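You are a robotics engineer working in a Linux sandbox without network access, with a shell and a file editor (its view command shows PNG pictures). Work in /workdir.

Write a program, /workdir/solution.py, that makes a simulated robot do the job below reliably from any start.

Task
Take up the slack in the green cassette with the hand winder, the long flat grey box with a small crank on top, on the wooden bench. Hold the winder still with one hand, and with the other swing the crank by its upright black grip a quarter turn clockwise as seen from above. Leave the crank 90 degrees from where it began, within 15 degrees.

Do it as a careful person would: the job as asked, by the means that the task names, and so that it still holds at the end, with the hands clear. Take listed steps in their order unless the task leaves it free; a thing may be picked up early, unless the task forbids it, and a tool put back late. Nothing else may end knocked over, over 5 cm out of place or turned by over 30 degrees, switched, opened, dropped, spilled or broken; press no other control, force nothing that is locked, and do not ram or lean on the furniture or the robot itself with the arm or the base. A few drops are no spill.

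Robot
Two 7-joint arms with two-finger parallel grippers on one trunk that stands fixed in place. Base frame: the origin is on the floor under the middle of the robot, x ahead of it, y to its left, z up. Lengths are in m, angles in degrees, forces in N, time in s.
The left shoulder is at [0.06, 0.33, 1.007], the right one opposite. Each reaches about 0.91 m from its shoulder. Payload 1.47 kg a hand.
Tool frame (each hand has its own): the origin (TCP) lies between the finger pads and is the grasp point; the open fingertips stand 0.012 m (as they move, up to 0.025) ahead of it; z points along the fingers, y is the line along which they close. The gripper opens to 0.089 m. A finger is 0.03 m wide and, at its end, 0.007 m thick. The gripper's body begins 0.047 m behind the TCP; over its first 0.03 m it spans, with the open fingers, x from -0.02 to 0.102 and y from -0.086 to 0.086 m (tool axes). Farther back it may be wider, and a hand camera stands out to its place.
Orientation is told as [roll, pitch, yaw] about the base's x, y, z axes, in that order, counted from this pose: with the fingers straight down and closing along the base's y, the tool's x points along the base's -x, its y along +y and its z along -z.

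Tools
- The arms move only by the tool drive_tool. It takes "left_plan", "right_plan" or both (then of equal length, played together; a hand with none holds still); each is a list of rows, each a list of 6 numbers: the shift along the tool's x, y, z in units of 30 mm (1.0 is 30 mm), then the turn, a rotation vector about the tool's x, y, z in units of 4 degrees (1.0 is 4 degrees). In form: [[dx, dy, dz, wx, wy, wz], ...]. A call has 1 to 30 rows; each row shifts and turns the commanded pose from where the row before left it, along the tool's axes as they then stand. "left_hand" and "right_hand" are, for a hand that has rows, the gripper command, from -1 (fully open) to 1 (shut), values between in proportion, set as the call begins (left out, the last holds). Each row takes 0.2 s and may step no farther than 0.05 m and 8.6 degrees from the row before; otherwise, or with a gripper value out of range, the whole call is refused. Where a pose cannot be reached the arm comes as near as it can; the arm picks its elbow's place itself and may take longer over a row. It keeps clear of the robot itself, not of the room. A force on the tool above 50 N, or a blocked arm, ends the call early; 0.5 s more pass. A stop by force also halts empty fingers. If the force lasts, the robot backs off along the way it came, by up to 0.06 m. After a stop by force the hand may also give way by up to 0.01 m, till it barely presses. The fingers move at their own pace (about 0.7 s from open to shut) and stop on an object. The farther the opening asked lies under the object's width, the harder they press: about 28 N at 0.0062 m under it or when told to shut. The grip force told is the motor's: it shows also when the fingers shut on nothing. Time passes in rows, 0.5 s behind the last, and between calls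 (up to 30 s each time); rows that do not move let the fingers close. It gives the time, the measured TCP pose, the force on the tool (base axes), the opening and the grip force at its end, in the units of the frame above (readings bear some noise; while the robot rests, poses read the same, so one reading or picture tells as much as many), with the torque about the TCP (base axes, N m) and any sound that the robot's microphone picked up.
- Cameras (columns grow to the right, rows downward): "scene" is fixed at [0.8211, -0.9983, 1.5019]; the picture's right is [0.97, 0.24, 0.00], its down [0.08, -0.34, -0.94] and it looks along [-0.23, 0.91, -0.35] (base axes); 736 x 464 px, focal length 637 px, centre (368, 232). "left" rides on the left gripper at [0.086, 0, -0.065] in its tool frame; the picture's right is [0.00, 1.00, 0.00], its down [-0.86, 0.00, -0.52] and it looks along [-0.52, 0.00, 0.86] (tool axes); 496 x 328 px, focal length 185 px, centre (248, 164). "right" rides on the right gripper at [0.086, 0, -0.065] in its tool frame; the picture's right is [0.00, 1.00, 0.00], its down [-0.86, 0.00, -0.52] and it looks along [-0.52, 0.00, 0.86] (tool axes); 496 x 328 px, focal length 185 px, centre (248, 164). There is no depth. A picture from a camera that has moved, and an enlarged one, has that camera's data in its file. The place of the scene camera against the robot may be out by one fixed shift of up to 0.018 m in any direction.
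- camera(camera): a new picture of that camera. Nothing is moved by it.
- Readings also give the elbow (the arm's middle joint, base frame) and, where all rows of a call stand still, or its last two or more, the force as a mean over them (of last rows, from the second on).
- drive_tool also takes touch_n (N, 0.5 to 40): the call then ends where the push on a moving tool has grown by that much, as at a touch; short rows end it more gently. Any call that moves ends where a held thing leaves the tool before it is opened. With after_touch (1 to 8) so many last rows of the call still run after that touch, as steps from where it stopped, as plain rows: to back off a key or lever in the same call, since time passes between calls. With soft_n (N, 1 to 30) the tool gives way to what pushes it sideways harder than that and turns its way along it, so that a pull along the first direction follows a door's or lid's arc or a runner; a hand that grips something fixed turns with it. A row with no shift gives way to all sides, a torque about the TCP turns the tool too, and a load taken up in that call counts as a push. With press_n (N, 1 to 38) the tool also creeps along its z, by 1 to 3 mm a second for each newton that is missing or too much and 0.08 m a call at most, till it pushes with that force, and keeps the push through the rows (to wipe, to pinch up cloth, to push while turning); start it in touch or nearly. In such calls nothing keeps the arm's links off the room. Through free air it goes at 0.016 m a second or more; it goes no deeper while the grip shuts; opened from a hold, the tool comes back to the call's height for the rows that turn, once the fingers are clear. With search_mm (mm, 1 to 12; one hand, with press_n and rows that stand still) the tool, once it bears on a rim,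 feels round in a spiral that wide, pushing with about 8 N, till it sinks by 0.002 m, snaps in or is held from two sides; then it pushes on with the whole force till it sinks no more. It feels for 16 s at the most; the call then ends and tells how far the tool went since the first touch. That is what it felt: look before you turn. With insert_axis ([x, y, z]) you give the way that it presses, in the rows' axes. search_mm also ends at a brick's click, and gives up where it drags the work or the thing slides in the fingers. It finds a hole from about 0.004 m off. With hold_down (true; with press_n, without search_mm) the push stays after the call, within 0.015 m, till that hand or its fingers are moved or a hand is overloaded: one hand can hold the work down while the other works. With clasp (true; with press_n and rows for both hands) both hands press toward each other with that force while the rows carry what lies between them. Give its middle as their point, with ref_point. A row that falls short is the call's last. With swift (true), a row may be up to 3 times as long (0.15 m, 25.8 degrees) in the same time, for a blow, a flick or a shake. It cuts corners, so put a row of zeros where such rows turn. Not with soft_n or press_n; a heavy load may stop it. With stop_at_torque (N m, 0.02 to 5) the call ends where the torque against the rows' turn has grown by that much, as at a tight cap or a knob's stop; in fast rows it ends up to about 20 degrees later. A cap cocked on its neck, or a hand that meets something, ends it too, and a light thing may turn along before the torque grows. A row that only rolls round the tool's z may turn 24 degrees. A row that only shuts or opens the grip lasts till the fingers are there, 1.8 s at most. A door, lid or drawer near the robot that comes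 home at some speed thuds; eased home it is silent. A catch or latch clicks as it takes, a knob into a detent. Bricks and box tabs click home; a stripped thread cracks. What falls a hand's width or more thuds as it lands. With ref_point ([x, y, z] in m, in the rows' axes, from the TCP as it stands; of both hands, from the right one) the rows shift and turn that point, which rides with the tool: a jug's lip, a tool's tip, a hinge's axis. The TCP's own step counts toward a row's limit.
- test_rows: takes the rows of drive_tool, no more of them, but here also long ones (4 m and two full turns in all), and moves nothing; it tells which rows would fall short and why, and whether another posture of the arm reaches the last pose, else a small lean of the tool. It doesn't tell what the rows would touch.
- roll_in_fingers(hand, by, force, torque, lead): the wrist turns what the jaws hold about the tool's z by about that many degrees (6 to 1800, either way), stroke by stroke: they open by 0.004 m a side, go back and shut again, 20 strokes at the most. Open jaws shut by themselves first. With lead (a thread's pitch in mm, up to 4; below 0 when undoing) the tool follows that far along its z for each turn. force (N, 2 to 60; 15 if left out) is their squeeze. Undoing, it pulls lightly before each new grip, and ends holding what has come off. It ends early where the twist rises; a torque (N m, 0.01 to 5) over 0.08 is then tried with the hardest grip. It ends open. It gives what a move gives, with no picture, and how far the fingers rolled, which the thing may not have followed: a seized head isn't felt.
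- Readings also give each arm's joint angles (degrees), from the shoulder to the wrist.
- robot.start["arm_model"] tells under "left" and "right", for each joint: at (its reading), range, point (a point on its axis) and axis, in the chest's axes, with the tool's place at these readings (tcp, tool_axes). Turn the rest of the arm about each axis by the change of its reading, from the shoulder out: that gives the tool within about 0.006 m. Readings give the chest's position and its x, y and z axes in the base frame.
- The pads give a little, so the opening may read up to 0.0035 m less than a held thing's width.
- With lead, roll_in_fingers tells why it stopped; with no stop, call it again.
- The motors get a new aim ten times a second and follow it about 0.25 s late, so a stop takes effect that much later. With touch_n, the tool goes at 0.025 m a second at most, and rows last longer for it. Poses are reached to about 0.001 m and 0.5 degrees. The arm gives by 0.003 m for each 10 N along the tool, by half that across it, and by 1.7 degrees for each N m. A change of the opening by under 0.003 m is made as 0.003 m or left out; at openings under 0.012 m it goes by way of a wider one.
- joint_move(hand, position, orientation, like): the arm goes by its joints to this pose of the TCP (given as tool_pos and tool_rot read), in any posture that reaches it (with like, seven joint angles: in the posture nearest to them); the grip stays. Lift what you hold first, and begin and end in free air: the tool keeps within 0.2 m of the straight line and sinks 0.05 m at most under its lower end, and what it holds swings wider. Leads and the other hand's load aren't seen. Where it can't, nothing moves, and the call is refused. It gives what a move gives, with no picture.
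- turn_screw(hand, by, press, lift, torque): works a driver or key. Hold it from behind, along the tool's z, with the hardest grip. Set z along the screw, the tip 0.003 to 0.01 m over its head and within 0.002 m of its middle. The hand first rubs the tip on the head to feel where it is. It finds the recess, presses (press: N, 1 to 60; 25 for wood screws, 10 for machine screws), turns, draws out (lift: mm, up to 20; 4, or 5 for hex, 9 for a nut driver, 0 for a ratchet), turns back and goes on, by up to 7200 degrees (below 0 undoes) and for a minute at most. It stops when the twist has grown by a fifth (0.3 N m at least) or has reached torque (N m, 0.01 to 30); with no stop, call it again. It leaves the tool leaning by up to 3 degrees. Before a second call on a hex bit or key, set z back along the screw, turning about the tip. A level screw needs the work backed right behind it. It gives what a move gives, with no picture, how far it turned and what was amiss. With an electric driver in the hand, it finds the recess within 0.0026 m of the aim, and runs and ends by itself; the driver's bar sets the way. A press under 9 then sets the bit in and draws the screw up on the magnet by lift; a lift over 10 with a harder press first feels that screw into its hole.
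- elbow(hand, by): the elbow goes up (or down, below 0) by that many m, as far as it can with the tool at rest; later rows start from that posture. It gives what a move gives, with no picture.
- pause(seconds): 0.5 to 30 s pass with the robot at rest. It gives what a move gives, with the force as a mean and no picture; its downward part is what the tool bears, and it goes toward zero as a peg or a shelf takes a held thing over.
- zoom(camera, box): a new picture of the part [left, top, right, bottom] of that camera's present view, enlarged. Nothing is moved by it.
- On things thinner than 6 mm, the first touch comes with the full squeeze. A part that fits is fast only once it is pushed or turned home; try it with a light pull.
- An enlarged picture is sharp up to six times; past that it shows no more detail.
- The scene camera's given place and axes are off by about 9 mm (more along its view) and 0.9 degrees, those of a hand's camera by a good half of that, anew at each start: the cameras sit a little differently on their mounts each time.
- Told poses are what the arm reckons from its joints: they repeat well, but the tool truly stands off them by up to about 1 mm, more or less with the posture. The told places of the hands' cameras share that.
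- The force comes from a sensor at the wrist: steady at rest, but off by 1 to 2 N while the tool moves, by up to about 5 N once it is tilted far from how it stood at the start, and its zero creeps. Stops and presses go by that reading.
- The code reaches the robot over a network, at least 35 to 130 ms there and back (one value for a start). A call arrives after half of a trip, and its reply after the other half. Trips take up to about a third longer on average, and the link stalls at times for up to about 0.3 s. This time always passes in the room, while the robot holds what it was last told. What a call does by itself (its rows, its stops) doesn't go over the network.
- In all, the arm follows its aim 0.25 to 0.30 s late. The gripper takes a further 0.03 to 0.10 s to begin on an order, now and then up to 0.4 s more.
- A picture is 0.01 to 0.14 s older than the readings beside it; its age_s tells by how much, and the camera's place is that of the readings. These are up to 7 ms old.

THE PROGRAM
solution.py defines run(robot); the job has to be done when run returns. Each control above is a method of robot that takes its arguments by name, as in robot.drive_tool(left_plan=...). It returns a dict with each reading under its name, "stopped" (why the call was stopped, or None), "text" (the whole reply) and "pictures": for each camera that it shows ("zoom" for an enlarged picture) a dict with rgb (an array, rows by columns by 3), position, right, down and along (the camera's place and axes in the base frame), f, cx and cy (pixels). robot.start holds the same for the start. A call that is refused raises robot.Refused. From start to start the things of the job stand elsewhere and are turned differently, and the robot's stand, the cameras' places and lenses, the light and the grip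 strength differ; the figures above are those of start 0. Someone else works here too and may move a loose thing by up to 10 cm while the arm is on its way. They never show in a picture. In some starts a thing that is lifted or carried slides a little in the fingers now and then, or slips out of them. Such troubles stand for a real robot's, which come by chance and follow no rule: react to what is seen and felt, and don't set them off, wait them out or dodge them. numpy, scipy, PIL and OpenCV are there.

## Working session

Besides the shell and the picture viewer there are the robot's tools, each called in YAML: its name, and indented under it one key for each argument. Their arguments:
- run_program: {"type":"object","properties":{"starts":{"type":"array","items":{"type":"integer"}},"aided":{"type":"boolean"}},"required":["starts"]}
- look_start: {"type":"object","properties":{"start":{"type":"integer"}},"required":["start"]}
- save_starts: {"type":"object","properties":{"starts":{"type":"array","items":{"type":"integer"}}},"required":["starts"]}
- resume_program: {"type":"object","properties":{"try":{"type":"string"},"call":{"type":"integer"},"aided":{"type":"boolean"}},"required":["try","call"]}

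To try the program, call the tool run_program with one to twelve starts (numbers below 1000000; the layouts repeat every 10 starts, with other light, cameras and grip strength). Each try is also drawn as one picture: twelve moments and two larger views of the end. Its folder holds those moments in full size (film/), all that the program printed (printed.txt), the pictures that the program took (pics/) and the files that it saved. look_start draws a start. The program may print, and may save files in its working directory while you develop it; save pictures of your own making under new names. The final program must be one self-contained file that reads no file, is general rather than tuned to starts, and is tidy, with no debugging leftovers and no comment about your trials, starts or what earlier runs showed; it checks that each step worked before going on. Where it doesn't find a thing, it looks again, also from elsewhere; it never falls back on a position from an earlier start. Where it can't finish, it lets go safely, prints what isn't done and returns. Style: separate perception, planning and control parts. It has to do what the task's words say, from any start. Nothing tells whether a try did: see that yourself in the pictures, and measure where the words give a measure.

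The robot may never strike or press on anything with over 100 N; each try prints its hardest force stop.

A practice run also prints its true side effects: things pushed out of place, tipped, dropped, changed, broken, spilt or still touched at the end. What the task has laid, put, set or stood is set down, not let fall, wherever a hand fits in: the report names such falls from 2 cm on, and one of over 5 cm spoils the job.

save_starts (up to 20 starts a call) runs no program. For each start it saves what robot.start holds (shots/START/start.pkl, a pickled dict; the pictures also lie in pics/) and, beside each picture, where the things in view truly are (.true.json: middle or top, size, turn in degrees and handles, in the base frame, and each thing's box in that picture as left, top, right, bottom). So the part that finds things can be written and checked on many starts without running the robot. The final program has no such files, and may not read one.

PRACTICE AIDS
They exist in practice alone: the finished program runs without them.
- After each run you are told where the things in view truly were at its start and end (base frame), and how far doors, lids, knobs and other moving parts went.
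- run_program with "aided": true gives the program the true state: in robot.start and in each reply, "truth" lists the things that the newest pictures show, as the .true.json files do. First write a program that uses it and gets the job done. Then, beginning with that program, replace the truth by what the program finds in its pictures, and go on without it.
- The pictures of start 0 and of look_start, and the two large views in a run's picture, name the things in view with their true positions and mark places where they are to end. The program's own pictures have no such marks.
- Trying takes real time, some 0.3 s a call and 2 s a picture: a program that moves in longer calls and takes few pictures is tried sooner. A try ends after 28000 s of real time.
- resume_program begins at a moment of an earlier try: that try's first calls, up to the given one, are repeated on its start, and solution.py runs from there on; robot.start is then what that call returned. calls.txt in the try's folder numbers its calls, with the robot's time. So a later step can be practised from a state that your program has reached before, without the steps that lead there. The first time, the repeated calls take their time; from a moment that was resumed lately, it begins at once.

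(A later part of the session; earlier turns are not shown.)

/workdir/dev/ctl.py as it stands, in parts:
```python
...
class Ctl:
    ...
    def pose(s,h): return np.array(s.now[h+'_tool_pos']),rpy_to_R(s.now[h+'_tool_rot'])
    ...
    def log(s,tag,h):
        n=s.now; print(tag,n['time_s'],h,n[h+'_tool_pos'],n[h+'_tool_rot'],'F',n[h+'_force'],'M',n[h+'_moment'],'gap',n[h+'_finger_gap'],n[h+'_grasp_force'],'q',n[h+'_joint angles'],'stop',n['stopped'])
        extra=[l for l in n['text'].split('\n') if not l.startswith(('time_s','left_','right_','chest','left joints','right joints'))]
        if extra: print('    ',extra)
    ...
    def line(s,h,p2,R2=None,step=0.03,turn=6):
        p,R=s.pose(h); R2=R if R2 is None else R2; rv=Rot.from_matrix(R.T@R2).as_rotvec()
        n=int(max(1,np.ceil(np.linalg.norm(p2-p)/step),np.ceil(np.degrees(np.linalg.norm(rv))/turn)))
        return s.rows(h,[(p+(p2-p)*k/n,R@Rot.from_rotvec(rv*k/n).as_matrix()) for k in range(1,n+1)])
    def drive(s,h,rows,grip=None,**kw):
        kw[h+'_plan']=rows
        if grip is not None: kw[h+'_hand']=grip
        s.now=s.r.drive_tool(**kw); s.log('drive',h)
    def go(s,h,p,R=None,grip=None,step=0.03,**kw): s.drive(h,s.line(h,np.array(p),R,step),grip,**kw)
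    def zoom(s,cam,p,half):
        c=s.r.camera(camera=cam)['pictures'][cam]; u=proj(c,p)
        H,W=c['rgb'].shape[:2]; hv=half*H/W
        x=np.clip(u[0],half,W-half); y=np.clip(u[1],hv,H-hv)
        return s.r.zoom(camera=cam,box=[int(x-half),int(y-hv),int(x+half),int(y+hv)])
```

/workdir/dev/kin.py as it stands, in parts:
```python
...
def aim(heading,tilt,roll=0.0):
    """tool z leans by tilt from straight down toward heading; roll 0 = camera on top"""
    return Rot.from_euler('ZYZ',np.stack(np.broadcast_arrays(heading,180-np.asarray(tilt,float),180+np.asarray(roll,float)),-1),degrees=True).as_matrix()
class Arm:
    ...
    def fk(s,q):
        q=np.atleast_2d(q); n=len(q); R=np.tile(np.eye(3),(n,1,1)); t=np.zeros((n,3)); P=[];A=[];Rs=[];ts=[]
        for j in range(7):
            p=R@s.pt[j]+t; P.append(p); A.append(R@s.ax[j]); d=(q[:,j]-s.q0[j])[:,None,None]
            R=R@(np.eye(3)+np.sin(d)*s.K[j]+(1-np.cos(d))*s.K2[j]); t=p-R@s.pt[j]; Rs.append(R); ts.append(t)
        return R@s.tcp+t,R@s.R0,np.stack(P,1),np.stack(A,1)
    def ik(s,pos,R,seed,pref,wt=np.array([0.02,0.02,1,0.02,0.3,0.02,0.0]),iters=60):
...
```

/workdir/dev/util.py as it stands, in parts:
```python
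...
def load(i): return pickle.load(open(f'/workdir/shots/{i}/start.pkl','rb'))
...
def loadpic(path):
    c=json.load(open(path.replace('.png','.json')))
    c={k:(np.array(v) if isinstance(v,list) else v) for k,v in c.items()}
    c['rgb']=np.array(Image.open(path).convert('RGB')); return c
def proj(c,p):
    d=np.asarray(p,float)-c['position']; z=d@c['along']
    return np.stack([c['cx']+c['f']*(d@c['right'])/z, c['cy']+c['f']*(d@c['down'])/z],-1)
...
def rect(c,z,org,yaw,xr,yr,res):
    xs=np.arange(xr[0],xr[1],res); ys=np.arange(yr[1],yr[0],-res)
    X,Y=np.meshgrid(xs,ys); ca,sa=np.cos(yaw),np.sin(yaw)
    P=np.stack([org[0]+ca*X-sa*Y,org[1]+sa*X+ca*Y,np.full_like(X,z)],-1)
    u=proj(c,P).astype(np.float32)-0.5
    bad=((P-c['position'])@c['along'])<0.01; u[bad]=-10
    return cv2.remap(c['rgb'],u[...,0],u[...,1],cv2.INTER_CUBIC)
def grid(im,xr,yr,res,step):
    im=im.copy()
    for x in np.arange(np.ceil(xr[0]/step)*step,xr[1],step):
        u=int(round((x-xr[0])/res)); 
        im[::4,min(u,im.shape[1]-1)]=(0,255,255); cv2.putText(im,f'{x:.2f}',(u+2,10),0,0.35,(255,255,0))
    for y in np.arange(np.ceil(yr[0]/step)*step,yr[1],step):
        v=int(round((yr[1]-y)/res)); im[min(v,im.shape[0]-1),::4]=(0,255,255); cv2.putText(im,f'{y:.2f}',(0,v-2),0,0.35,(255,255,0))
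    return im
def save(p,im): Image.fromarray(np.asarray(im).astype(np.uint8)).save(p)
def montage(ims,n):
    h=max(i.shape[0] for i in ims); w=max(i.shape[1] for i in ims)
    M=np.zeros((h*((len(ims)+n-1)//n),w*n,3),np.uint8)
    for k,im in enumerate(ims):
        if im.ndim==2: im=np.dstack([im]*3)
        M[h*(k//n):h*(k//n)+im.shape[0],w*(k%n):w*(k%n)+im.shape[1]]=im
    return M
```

View /tmp/a.png

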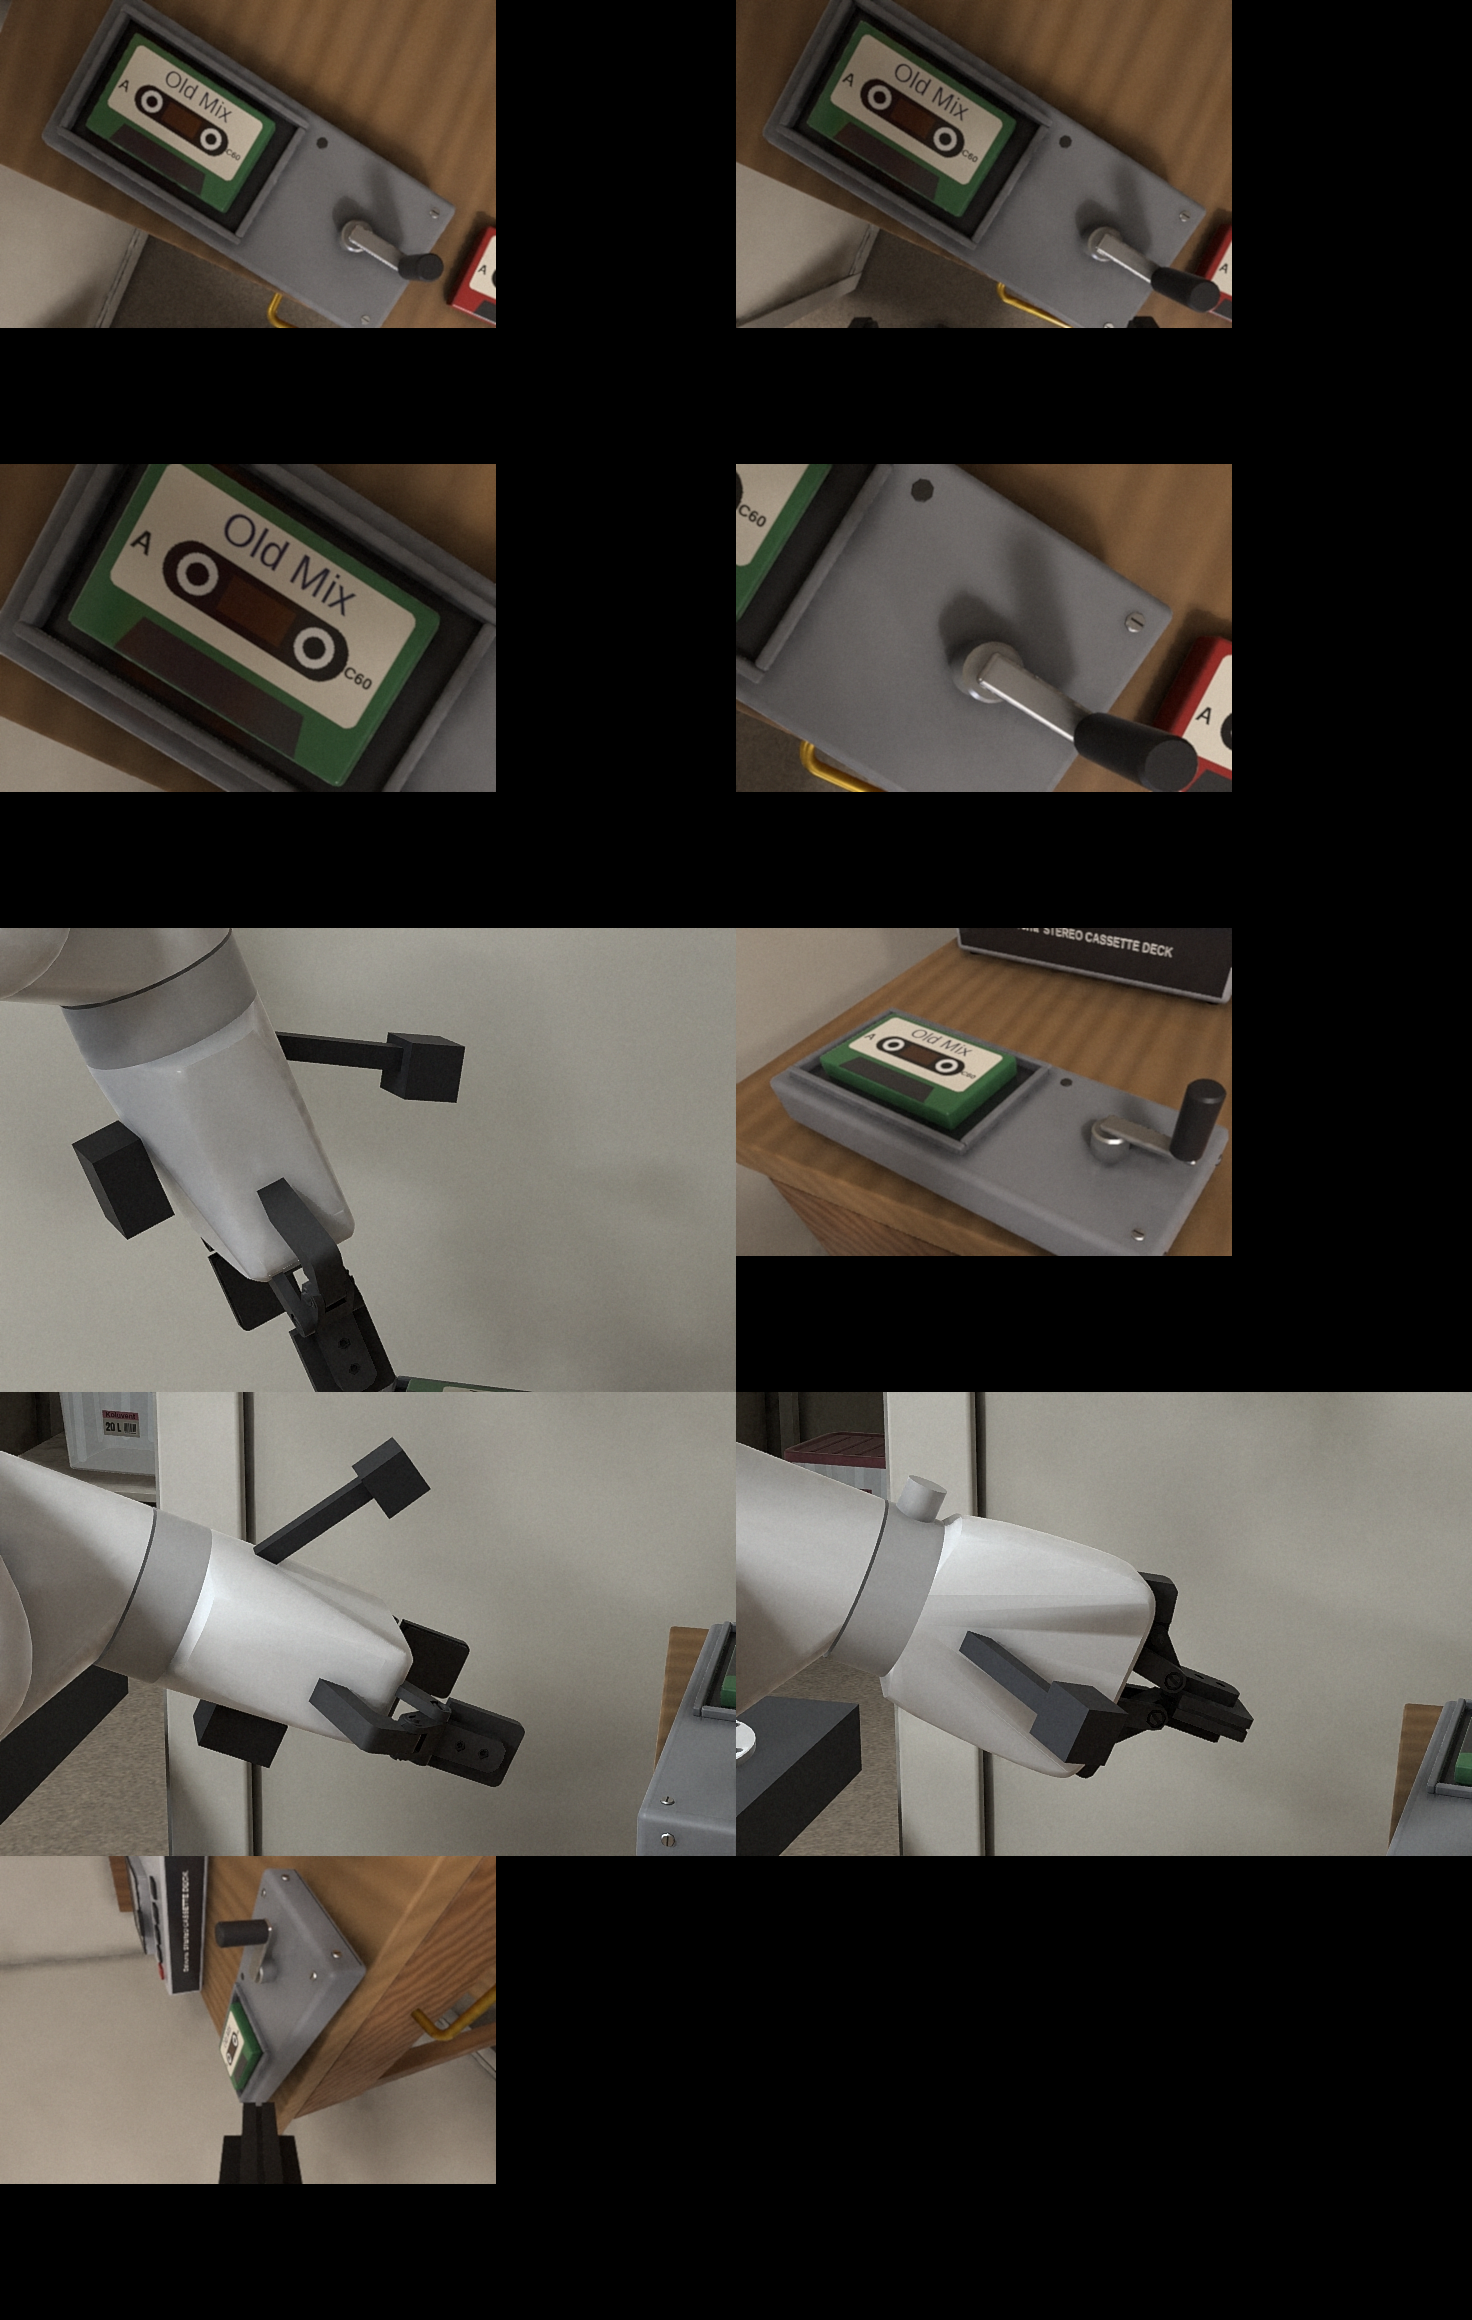

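```bash
cd /workdir/dev; python3 -c "
from util import *
ims=[]
xr=(-0.15,0.15);yr=(-0.07,0.07)
for n,z in (('003',0.885),('015',0.885),('015',0.897),('024',0.885)):
    c=loadpic(f'../runs/004_start12/pics/{n}_zoom.png')
    im=rect(c,z,(0.717,0.089),np.radians(-97),xr,yr,0.00025)
    im=(255*(im/255.)**0.7).astype(np.uint8)
    ims.append(grid(im,xr,yr,0.00025,0.02))
save('/tmp/a.png',montage(ims,1))
"
```

```text
(no output)
```

View /tmp/a.png

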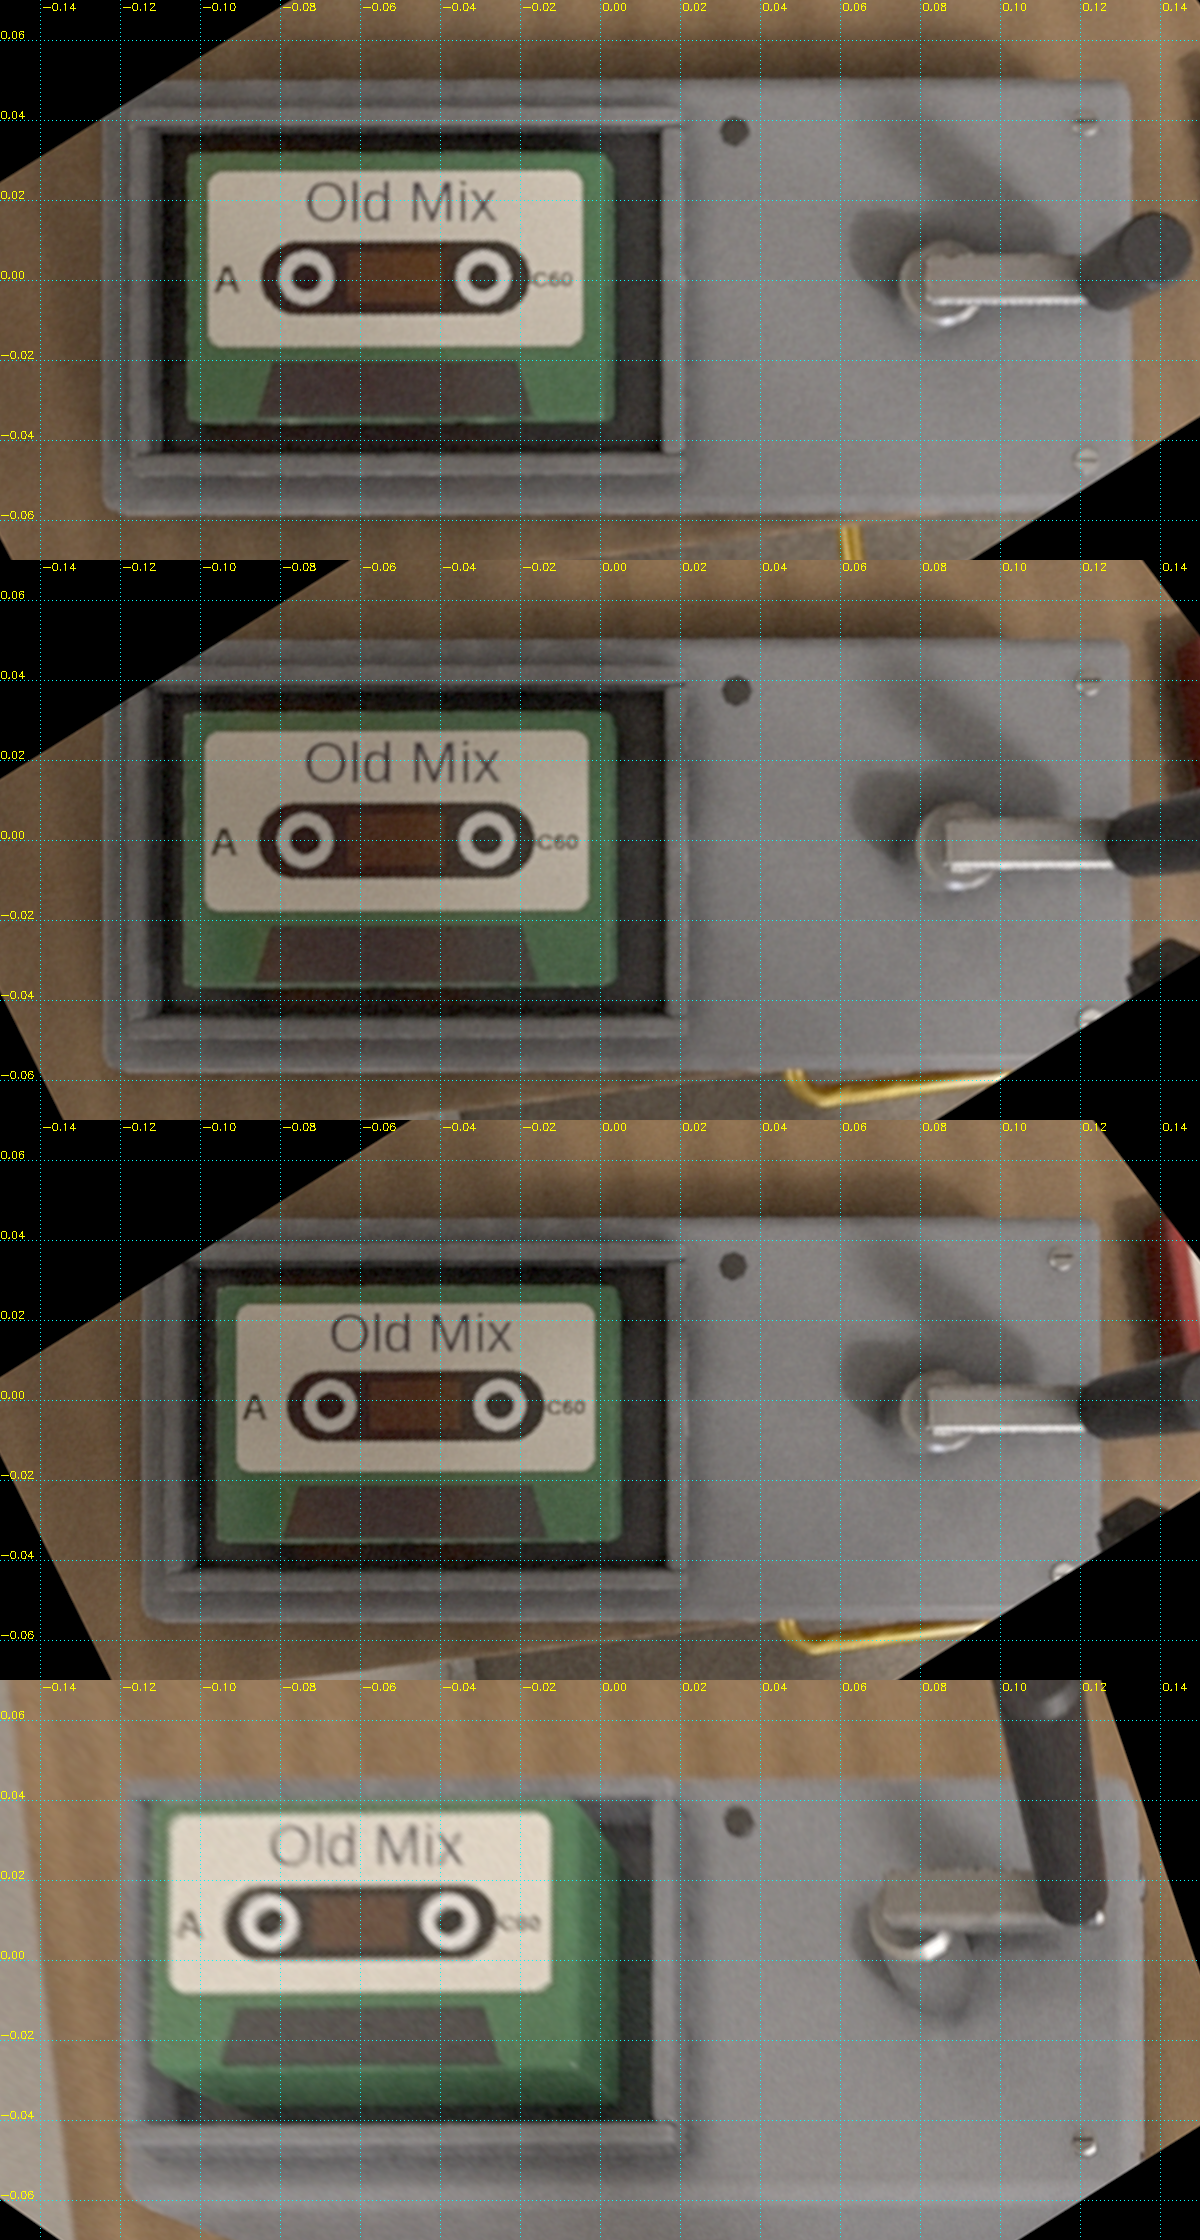

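```bash
cd /workdir; cat > solution.py <<'EOF'
import sys; sys.path.insert(0,'/workdir/dev')
from ctl import *
def rz(a): return Rot.from_euler('z',a,degrees=True).as_matrix()
def run(robot):
    c=Ctl(robot); T={t['name']:t for t in robot.start['truth']}
    w=np.array(T['hand winder']['centre']); w[2]=0.885; yaw=T['hand winder']['yaw']
    piv=np.array(T['winder crank']['pivot']); g=np.array(T['winder crank']['handles'][0])
    def jm(h,p,R):
        a=c.arm[h]; hd=np.degrees(np.arctan2(p[1]-a.pt[1,1],p[0]-0.06))
        seed=np.radians([hd*a.ax[0,2],40,0,70,0,40,0])
        q,e=a.ik(p,R,seed,seed); print(np.degrees(q),e); c.jm(h,p,R,q[0])
    def tr():
        for t in c.now['truth']:
            if t['name']=='hand winder': print('   W',t['centre'],t['yaw'],t['tilt'])
            if t['name']=='winder crank': print('   K',t['handles'],t['now'])
    hp=w+rz(yaw)@[-0.05,-0.0435,0.006]
    Rl=aim(-15,50); pl=hp-Rl@[-0.015,0,0.0245]
    Rr=aim(28,55); pr=np.r_[g[:2],0.934]-Rr[:,2]*0.005
    jm('left',pl+[-0.05,0,0.1],Rl)
    jm('right',pr+[-0.06,-0.04,0.1],Rr)
    c.go('left',pl+[0,0,0.02],Rl,grip=1)
    c.zoom('left',hp,100)
    c.go('left',pl+[0,0,-0.02],Rl,step=0.004,touch_n=3)
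    print('contact', c.pose('left')[0]+Rl@[-0.015,0,0.0245])
    c.drive('left',[[0]*6]*6,press_n=15,insert_axis=[float(x) for x in Rl.T@[0,0,-1]],hold_down=True)
    c.zoom('scene',w,120); tr()
    c.go('right',pr-Rr[:,2]*0.05,Rr,grip=0.0); c.log('   ','left')
    c.zoom('right',g,100)
    c.go('right',pr,Rr,step=0.01,touch_n=4); c.log('   ','left')
    c.zoom('right',g,100)
    c.drive('right',[[0]*6]*5,grip=0.68); c.log('   ','left'); tr()
    c.zoom('right',g,100)
    r0=np.r_[(g-piv)[:2],0]
    for a in range(10,91,10):
        c.go('right',pr+rz(-a)@r0-r0,Rr,step=0.004); c.log('   ','left'); tr()
    c.zoom('scene',w,160)
    c.drive('right',[[0]*6]*4,grip=0.2); tr()
    c.go('right',c.pose('right')[0]-Rr[:,2]*0.04+[0,0,0.03]); tr()
    c.go('left',c.pose('left')[0]+[-0.02,0,0.06]); tr()
    c.zoom('right',g,100)
EOF
```

```text
(no output)
```

run_program:
  starts: [9]
  aided: true

```text
start 9: the program ran to its end; ended at 35 s after 34 calls; force stops 0; side effects: none; picture: runs/005_start9/film.png
truly, at the start (base frame, m): hand winder middle [0.787, 0.171, 0.87], turned -75.0 degrees; winder crank middle [0.814, 0.073, 0.908], turned to -0.0 degrees (shut 0.0, open 360.0)
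truly, at the end (base frame, m): hand winder middle [0.753, 0.201, 0.87], turned -82.0 degrees; winder crank middle [0.768, 0.101, 0.908], turned to -2.8 degrees (shut 0.0, open 360.0); old mix cassette middle [0.746, 0.251, 0.891], turned -82.0 degrees; master cassette middle [0.73, -0.13, 0.856], turned -88.0 degrees; deck stop button middle [1.0, 0.088, 0.923], slid to -0.0 (shut 0.0, open 0.003); deck forward button middle [1.0, 0.126, 0.923], slid to -0.0 (shut 0.0, open 0.003); deck rewind button middle [1.0, 0.164, 0.923], slid to -0.0 (shut 0.0, open 0.003); tape bench first drawer middle [0.826, -0.025, 0.728], slid to 0.0 (shut 0.0, open 0.36); deck play button middle [1.0, 0.202, 0.923], slid to -0.0 (shut 0.0, open 0.003); deck power switch middle [1.035, 0.042, 0.926], slid to 0.0 (shut 0.0, open 0.014); deck record button middle [1.0, 0.24, 0.923], slid to -0.0 (shut 0.0, open 0.003); deck level knob middle [1.078, 0.035, 0.929], turned to 135.0 degrees (shut 0.0, open 270.0); cassette deck middle [1.07, 0.13, 0.893], turned -90.0 degrees; deck lid middle [1.105, 0.175, 0.94], turned to -0.0 degrees (shut 0.0, open 100.0); cassette master lid middle [1.119, -0.16, 0.945], turned to -0.0 degrees (shut 0.0, open 100.0)
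truly, parts that move: winder crank turns from 0 (shut) to 360 (open) degrees: -0 at the start, -3 to 3.1 on the way, -2.8 at the end; deck play button slides from 0 (shut) to 3 (open) mm: -0 at the start, -0 to -0 on the way, -0 at the end; deck record button slides from 0 (shut) to 3 (open) mm: -0 at the start, -0 to -0 on the way, -0 at the end; deck rewind button slides from 0 (shut) to 3 (open) mm: -0 at the start, -0 to -0 on the way, -0 at the end; deck forward button slides from 0 (shut) to 3 (open) mm: -0 at the start, -0 to -0 on the way, -0 at the end; deck stop button slides from 0 (shut) to 3 (open) mm: -0 at the start, -0 to -0 on the way, -0 at the end; tape bench first drawer slides from 0 (shut) to 360 (open) mm: 0 at the start, 0 to 0 on the way, 0 at the end; deck lid turns from 0 (shut) to 100 (open) degrees: -0 at the start, -0 to -0 on the way, -0 at the end
 -2.3, -2.4] stop None
     ['hardest press of base, trunk or arm so far: 61 N', 'stops so far: 3']
    28.1 left [0.6856, 0.1782, 0.9865] [-1.1, 51.6, 162.9] F [0.0, 1.1, 0.7] M [-0.09, 0.07, -0.12] gap 0.0 22.9 q [5.7, 13.5, 14.9, 121.5, 42.3, -8.5, -42.8] stop None
     ['hardest press of base, trunk or arm so far: 61 N', 'stops so far: 3']
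   W [0.758, 0.189, 0.87] -81.0 0
   K [[0.778, 0.072, 0.924]] -2.1
drive 29.1 right [0.7695, 0.0751, 0.9371] [0.0, 54.9, -152.0] F [-3.3, -1.1, 5.4] M [-0.19, -0.1, -0.37] gap 0.0153 17.7 q [33.7, 48.1, -4.6, 79.5, 5.9, -2.4, -1.5] stop None
     ['hardest press of base, trunk or arm so far: 61 N', 'stops so far: 3']
    29.1 left [0.6857, 0.1783, 0.9865] [-1.1, 51.6, 162.9] F [0.2, 1.3, 0.9] M [-0.1, 0.11, -0.14] gap 0.0 22.6 q [5.7, 13.5, 14.9, 121.5, 42.3, -8.5, -42.8] stop None
     ['hardest press of base, trunk or arm so far: 61 N', 'stops so far: 3']
   W [0.755, 0.194, 0.87] -81.0 0
   K [[0.774, 0.078, 0.924]] -2.5
drive 30.2 right [0.767, 0.0824, 0.9369] [0.1, 54.9, -151.9] F [-4.2, -1.1, 5.7] M [-0.18, -0.09, -0.35] gap 0.0153 17.0 q [34.9, 48.5, -5.6, 78.9, 6.1, -2.1, -0.9] stop None
     ['hardest press of base, trunk or arm so far: 61 N', 'stops so far: 3']
    30.2 left [0.6857, 0.1783, 0.9865] [-1.1, 51.6, 162.9] F [0.3, 1.3, 0.9] M [-0.1, 0.11, -0.14] gap 0.0 22.6 q [5.7, 13.5, 14.9, 121.5, 42.3, -8.5, -42.8] stop None
     ['hardest press of base, trunk or arm so far: 61 N', 'stops so far: 3']
   W [0.753, 0.201, 0.87] -82.0 0
   K [[0.771, 0.085, 0.924]] -3.0
drive 32.2 right [0.7672, 0.083, 0.9356] [-0.4, 55.2, -152.1] F [-4.7, 0.6, 2.1] M [-0.15, -0.15, -0.35] gap 0.0357 0.0 q [34.5, 48.7, -4.8, 78.9, 6.0, -2.6, -1.1] stop None
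     ['hardest press of base, trunk or arm so far: 61 N', 'stops so far: 3']
   W [0.753, 0.201, 0.87] -82.0 0
   K [[0.771, 0.085, 0.924]] -2.8
drive 33.5 right [0.7383, 0.0676, 0.9877] [-0.4, 55.1, -152.1] F [-4.4, 0.8, 2.2] M [-0.17, -0.11, -0.36] gap 0.0357 0.1 q [35.8, 37.4, -5.9, 89.2, 5.8, -1.6, -1.1] stop None
     ['hardest press of base, trunk or arm so far: 61 N', 'stops so far: 3']
   W [0.753, 0.201, 0.87] -82.0 0
   K [[0.771, 0.085, 0.924]] -2.8
drive 34.9 left [0.6658, 0.1787, 1.0464] [-1.1, 51.6, 162.9] F [0.2, 1.7, 0.4] M [-0.14, 0.04, -0.18] gap 0.0 22.6 q [29.2, 3.6, -12.8, 125.1, 20.2, -0.2, -20.0] stop None
     ['hardest press of base, trunk or arm so far: 61 N', 'stops so far: 3']
   W [0.753, 0.201, 0.87] -82.0 0
   K [[0.771, 0.085, 0.924]] -2.8
```

```bash
cd /workdir; cut -c1-330 runs/005_start9/printed.txt | head -60; cd dev; python3 -c "
from util import *; import glob
fs=sorted(glob.glob('../runs/005_start9/pics/*zoom.png'))
save('/tmp/a.png',montage([loadpic(f)['rgb'] for f in fs],2))"
```

```text
[[  8.8243   6.0919   6.2518 124.6436  33.0601  -0.8385 -33.5416]] [0.]
jm 3.1 left [0.6734, 0.2101, 1.0188] [0.2, 49.9, 165.3] F [0.5, 1.3, 0.4] M [-0.13, 0.08, -0.17] gap 0.0888 0.1 q [10.2, 6.0, 4.8, 124.5, 32.9, -0.5, -33.1] stop None
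[[24.4704 31.3825  2.6824 90.2543  3.6281  3.4156 -5.4769]] [0.]
jm 6.6 right [0.7546, 0.015, 1.0362] [-0.2, 55.0, -152.3] F [-4.7, 0.3, 2.5] M [-0.16, -0.11, -0.32] gap 0.0888 0.1 q [25.2, 31.4, 2.0, 90.2, 5.4, 3.4, -6.8] stop None
drive 7.9 left [0.6911, 0.2095, 0.9889] [-0.1, 49.9, 164.7] F [0.1, 1.2, 0.4] M [-0.11, 0.06, -0.14] gap 0.0 22.7 q [3.0, 12.4, 13.6, 120.9, 42.0, -3.9, -43.5] stop stopped in row 3 (left hand): the arm was blocked; the commanded pose is now the measured one
     ['the left forearm leant on something, up to 20 N', 'stops so far: 1', 'stopped in row 3 (left hand): the arm was blocked; the commanded pose is now the measured one']
drive 10.2 left [0.6904, 0.1968, 0.9918] [-0.4, 50.6, 164.3] F [0.3, 1.8, 0.5] M [-0.14, 0.07, -0.17] gap 0.0 22.5 q [7.1, 12.5, 10.7, 121.0, 40.3, -5.1, -40.8] stop stopped in row 3 (left hand): the arm was blocked (forearm on something outside); the commanded pose is now the measured one
     ['the left forearm leant on something, up to 61 N', 'hardest press of base, trunk or arm so far: 61 N', 'stops so far: 2', 'stopped in row 3 (left hand): the arm was blocked (forearm on something outside); the commanded pose is now the measured one']
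contact [0.6992 0.1944 0.9646]
drive 12.8 left [0.6861, 0.1789, 0.9864] [-1.1, 51.6, 163.0] F [0.5, 1.7, 1.1] M [-0.11, 0.16, -0.19] gap 0.0 22.8 q [6.1, 13.5, 14.4, 121.5, 42.3, -8.4, -42.7] stop stopped in row 5 (left hand): the arm was blocked (forearm on something outside); the commanded pose is now the measured one
     ['the left forearm leant on something, up to 61 N', 'hardest press of base, trunk or arm so far: 61 N', 'stops so far: 3', 'stopped in row 5 (left hand): the arm was blocked (forearm on something outside); the commanded pose is now the measured one']
   W [0.787, 0.171, 0.87] -75.0 0
   K [[0.818, 0.057, 0.924]] -0.0
drive 14.4 right [0.778, 0.0359, 0.9651] [-0.1, 55.0, -152.1] F [-4.8, 0.5, 2.5] M [-0.18, -0.12, -0.36] gap 0.0441 0.0 q [26.5, 43.0, 1.3, 83.3, 5.0, -1.3, -6.0] stop None
     ['hardest press of base, trunk or arm so far: 61 N', 'stops so far: 3']
    14.4 left [0.686, 0.1785, 0.9864] [-1.1, 51.6, 162.9] F [0.0, 1.0, 0.7] M [-0.07, 0.07, -0.1] gap 0.0 22.6 q [5.7, 13.5, 14.9, 121.5, 42.3, -8.5, -42.8] stop None
     ['hardest press of base, trunk or arm so far: 61 N', 'stops so far: 3']
drive 17.3 right [0.815, 0.0544, 0.9373] [-0.1, 55.0, -152.1] F [-4.5, 0.4, 2.2] M [-0.16, -0.12, -0.33] gap 0.0441 0.1 q [27.0, 54.9, 0.6, 67.0, 4.7, 3.1, -5.4] stop None
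     ['hardest press of base, trunk or arm so far: 61 N', 'stops so far: 3']
    17.3 left [0.686, 0.1784, 0.9864] [-1.1, 51.6, 162.9] F [0.2, 1.2, 0.7] M [-0.09, 0.09, -0.13] gap 0.0 23.2 q [5.7, 13.5, 14.9, 121.5, 42.3, -8.5, -42.8] stop None
     ['hardest press of base, trunk or arm so far: 61 N', 'stops so far: 3']
drive 19.4 right [0.8148, 0.0545, 0.9371] [-0.1, 55.0, -152.2] F [-4.7, 0.5, 2.4] M [-0.16, -0.12, -0.33] gap 0.0153 2.7 q [26.9, 54.9, 0.6, 67.1, 4.7, 3.0, -5.4] stop None
     ['hardest press of base, trunk or arm so far: 61 N', 'stops so far: 3']
    19.4 left [0.686, 0.1784, 0.9864] [-1.1, 51.6, 162.9] F [0.2, 1.2, 0.6] M [-0.09, 0.08, -0.13] gap 0.0 22.6 q [5.7, 13.5, 14.9, 121.5, 42.3, -8.5, -42.8] stop None
     ['hardest press of base, trunk or arm so far: 61 N', 'stops so far: 3']
   W [0.787, 0.171, 0.87] -75.0 0
   K [[0.818, 0.057, 0.924]] -0.0
drive 21.4 right [0.8076, 0.0539, 0.937] [-0.1, 55.1, -152.2] F [-3.9, -0.7, 2.4] M [-0.16, -0.2, -0.38] gap 0.0153 17.7 q [27.4, 53.2, 0.3, 70.2, 4.8, 1.5, -5.1] stop None
     ['hardest press of base, trunk or arm so far: 61 N', 'stops so far: 3']
    21.4 left [0.6857, 0.1782, 0.9864] [-1.1, 51.6, 162.9] F [0.3, 1.3, 0.7] M [-0.1, 0.1, -0.14] gap 0.0 22.9 q [5.7, 13.5, 14.9, 121.5, 42.3, -8.5, -42.8] stop None
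     ['hardest press of base, trunk or arm so far: 61 N', 'stops so far: 3']
   W [0.784, 0.171, 0.87] -75.0 0
   K [[0.812, 0.056, 0.924]] 3.1
drive 22.4 right [0.8007, 0.0545, 0.9371] [0.2, 55.0, -151.5] F [-3.7, 0.3, 2.6] M [0.02, -0.12, -0.39] gap 0.0153 17.2 q [27.4, 51.8, 0.6, 72.7, 4.6, 0.5, -5.4] stop None
     ['hardest press of base, trunk or arm so far: 61 N', 'stops so far: 3']
    22.4 left [0.6858, 0.1783, 0.9864] [-1.1, 51.6, 162.9] F [0.3, 1.3, 0.7] M [-0.1, 0.08, -0.15] gap 0.0 23.1 q [5.7, 13.5, 14.9, 121.5, 42.3, -8.5, -42.8] stop None
     ['hardest press of base, trunk or arm so far: 61 N', 'stops so far: 3']
   W [0.779, 0.172, 0.87] -77.0 0
   K [[0.805, 0.057, 0.924]] 1.3
drive 23.7 right [0.7946, 0.0551, 0.937] [0.1, 55.1, -152.2] F [-4.2, 0.2, 2.6] M [-0.12, -0.09, -0.38] gap 0.0153 17.1 q [28.8, 50.7, -0.9, 74.9, 5.0, -0.6, -4.2] stop None
     ['hardest press of base, trunk or arm so far: 61 N', 'stops so far: 3']
    23.7 left [0.6857, 0.1783, 0.9864] [-1.1, 51.6, 162.9] F [0.1, 1.3, 0.8] M [-0.1, 0.09, -0.14] gap 0.0 22.5 q [5.7, 13.5, 14.9, 121.5, 42.3, -8.4, -42.8] stop None
     ['hardest press of base, trunk or arm so far: 61 N', 'stops so far: 3']
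   W [0.775, 0.173, 0.87] -78.0 0
   K [[0.799, 0.058, 0.924]] 0.8
drive 24.9 right [0.7889, 0.0568, 0.937] [0.0, 54.8, -152.0] F [-3.3, -1.3, 4.2] M [-0.18, -0.08, -0.31] gap 0.0153 16.8 q [28.9, 49.7, -0.7, 76.4, 5.0, -0.9, -4.3] stop None
     ['hardest press of base, trunk or arm so far: 61 N', 'stops so far: 3']
    24.9 left [0.6857, 0.1783, 0.9864] [-1.1, 51.6, 162.9] F [0.2, 1.1, 0.8] M [-0.08, 0.1, -0.12] gap 0.0 22.9 q [5.7, 13.5, 14.9, 121.5, 42.3, -8.5, -42.8] stop None
     ['hardest press of base, trunk or arm so far: 61 N', 'stops so far: 3']
   W [0.771, 0.175, 0.87] -79.0 0
   K [[0.793, 0.059, 0.924]] -0.7
drive 25.9 right [0.7825, 0.0606, 0.9369] [0.1, 55.0, -152.0] F [-3.5, -1.0, 4.5] M [-0.15, -0.29, -0.38] gap 0.0153 17.0 q [30.1, 48.9, -1.6, 77.9, 5.2, -1.8, -3.6] stop None
     ['hardest press of base, trunk or arm so far: 61 N', 'stops so far: 3']
    25.9 left [0.6857, 0.1782, 0.9865] [-1.1, 51.6, 162.9] F [0.2, 1.1, 1.0] M [-0.08, 0.12, -0.12] gap 0.0 22.9 q [5.7, 13.5, 14.9, 121.5, 42.3, -8.5, -42.8] stop None
     ['hardest press of base, trunk or arm so far: 61 N', 'stops so far: 3']
   W [0.766, 0.179, 0.87] -80.0 0
   K [[0.787, 0.063, 0.924]] -1.3
drive 27.0 right [0.7767, 0.0657, 0.9371] [0.1, 55.0, -151.9] F [-3.8, 0.3, 5.3] M [-0.25, -0.2, -0.38] gap 0.0153 17.6 q [31.3, 48.4, -2.5, 79.0, 5.4, -2.3, -3.0] stop None
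     ['hardest press of base, trunk or arm so far: 61 N', 'stops so far: 3']
    27.0 left [0.6857, 0.1782, 0.9865] [-1.1, 51.6, 162.9] F [0.2, 1.2, 0.8] M [-0.09, 0.11, -0.13] gap 0.0 22.0 q [5.7, 13.5, 14.9, 121.5, 42.3, -8.4, -42.8] stop None
```

View /workdir/runs/005_start9/film.png

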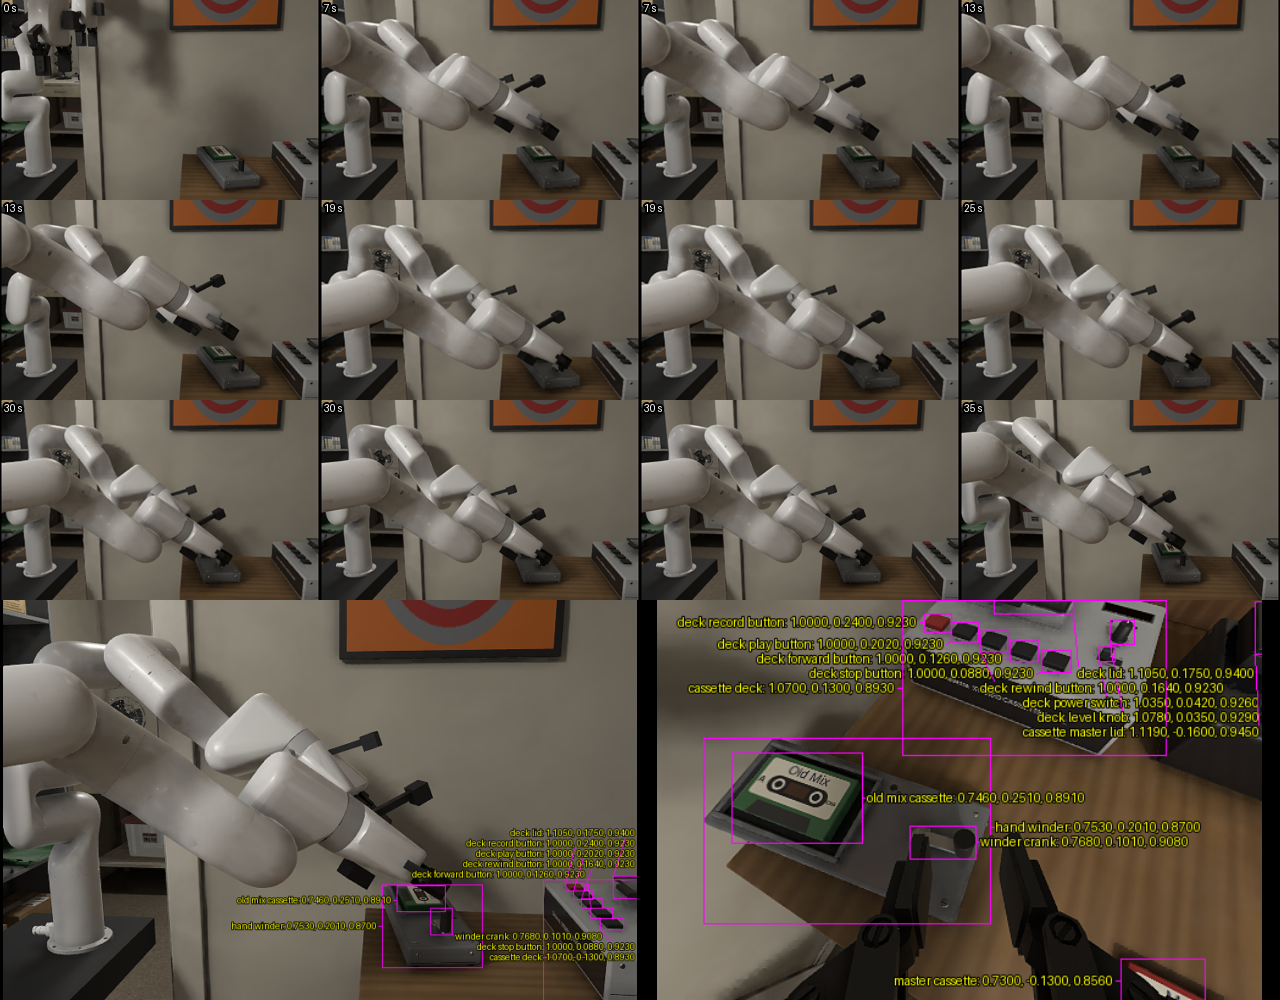

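```bash
cd /workdir; cat > solution.py <<'EOF'
import sys; sys.path.insert(0,'/workdir/dev')
from ctl import *
def run(robot):
    c=Ctl(robot); out=[]
    def jq(h,q):
        q=np.radians(q); p,R,_,_=c.arm[h].fk(q)
        try: c.jm(h,p[0],R[0],q)
        except robot.Refused as e: print('refused',e)
    jq('right',[-30,-30,0,110,0,100,-40])
    for q in ([40,0,0,100,0,80,0],[50,45,0,60,0,60,0],[40,65,70,60,0,60,0],[60,60,-50,60,0,40,0],[45,70,90,45,0,0,0],[45,60,0,45,90,0,0],[70,40,0,80,-90,50,0]):
        jq('left',q)
        r=robot.camera(camera='scene'); r2=robot.zoom(camera='scene',box=[0,0,520,328])
        out.append((c.now['left_joint angles'],r['pictures']['scene'],r2['pictures']['zoom']))
    pickle.dump((robot.start,out),open('arm.pkl','wb'))
EOF
```

```text
(no output)
```

run_program:
  starts: [5]
  aided: true

```text
start 5: the program ran to its end; ended at 19 s after 22 calls; force stops 0; side effects: none; picture: runs/006_start5/film.png
truly, at the start (base frame, m): hand winder middle [0.855, -0.016, 0.87], turned -94.0 degrees; winder crank middle [0.847, -0.118, 0.908], turned to 0.0 degrees (shut 0.0, open 360.0)
truly, at the end (base frame, m): hand winder middle [0.855, -0.016, 0.87], turned -94.0 degrees; winder crank middle [0.847, -0.118, 0.908], turned to 0.0 degrees (shut 0.0, open 360.0); blank cassette middle [0.74, -0.26, 0.856], turned -88.0 degrees; master cassette middle [0.73, -0.13, 0.856], turned -88.0 degrees; live set cassette middle [0.75, -0.54, 0.856], turned -87.0 degrees
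truly, parts that move: winder crank turns from 0 (shut) to 360 (open) degrees: 0 at the start, 0 to 0 on the way, 0 at the end; tape bench first drawer slides from 0 (shut) to 360 (open) mm: 0 at the start, 0 to 0 on the way, 0 at the end; deck stop button slides from 0 (shut) to 3 (open) mm: -0 at the start, -0 to -0 on the way, -0 at the end; duplicator power switch slides from 0 (shut) to 14 (open) mm: 0 at the start, 0 to 0 on the way, 0 at the end; deck power switch slides from 0 (shut) to 14 (open) mm: 0 at the start, 0 to 0 on the way, 0 at the end; deck forward button slides from 0 (shut) to 3 (open) mm: -0 at the start, -0 to -0 on the way, -0 at the end; deck rewind button slides from 0 (shut) to 3 (open) mm: -0 at the start, -0 to -0 on the way, -0 at the end; deck level knob turns from 0 (shut) to 270 (open) degrees: 135 at the start, 135 to 135 on the way, 135 at the end
jm 2.8 right [0.3186, -0.4798, 1.1756] [-0.2, 0.0, -170.0] F [-0.1, 0.1, 0.0] M [0.0, -0.03, -0.01] gap 0.0888 0.0 q [-28.2, -29.9, -1.3, 109.9, -0.5, 100.1, -39.4] stop None
jm 6.4 left [0.4274, 0.022, 1.0701] [0.0, 0.0, 140.1] F [-0.3, -0.2, 0.1] M [0.04, -0.04, 0.01] gap 0.0888 0.0 q [43.4, 0.1, -3.5, 99.9, 0.0, 80.1, 0.1] stop None
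jm 8.5 left [0.531, -0.2312, 0.9443] [0.0, 15.0, 130.2] F [0.2, 0.6, 0.2] M [-0.09, 0.03, -0.02] gap 0.0888 0.0 q [49.0, 45.1, 1.8, 59.9, -1.5, 60.1, 0.8] stop None
refused it found no way there; nothing moved
jm 11.0 left [0.7709, -0.0334, 0.9733] [-46.0, 23.1, 128.2] F [-0.1, 0.4, 0.2] M [-0.07, 0.02, -0.06] gap 0.0888 0.1 q [59.5, 59.5, -48.9, 59.8, -0.9, 40.2, 0.0] stop None
refused it found no way there; nothing moved
jm 14.4 left [0.7289, -0.2305, 1.031] [75.1, -0.1, -134.8] F [0.4, 0.0, 0.0] M [-0.04, 0.02, -0.06] gap 0.0888 0.0 q [44.3, 60.1, 1.9, 44.8, 88.8, -0.8, -0.1] stop None
jm 19.1 left [0.4491, -0.3286, 0.9851] [-69.8, -22.5, 66.0] F [0.1, 0.4, 0.2] M [-0.05, 0.05, -0.08] gap 0.0888 0.1 q [70.1, 40.1, -0.1, 79.9, -90.0, 50.1, 0.1] stop None
```

```bash
cd /workdir/dev; cat > ov.py <<'EOF'
from util import *; from kin import *
import sys
st,out=pickle.load(open('../runs/006_start5/arm.pkl','rb'))
a=Arm(st,'left'); ims=[]
for k in (0,1,3,5,6):
    q,c,z=out[k]; im=z['rgb'].copy(); p,R,P,A=a.fk(np.radians(q))
    for j in range(7):
        u=proj(z,np.array([P[0,j]-0.1*A[0,j],P[0,j],P[0,j]+0.1*A[0,j]])).astype(int)
        cv2.line(im,tuple(u[0]),tuple(u[2]),(255,0,0) if j%2 else (0,0,255),1); cv2.circle(im,tuple(u[1]),3,(0,200,0),-1)
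    cv2.circle(im,tuple(proj(z,p[0]).astype(int)),3,(255,255,0),-1)
    ims.append(im)
save('/tmp/a.png',montage(ims,2))
EOF
python3 ov.py
```

```text
(no output)
```

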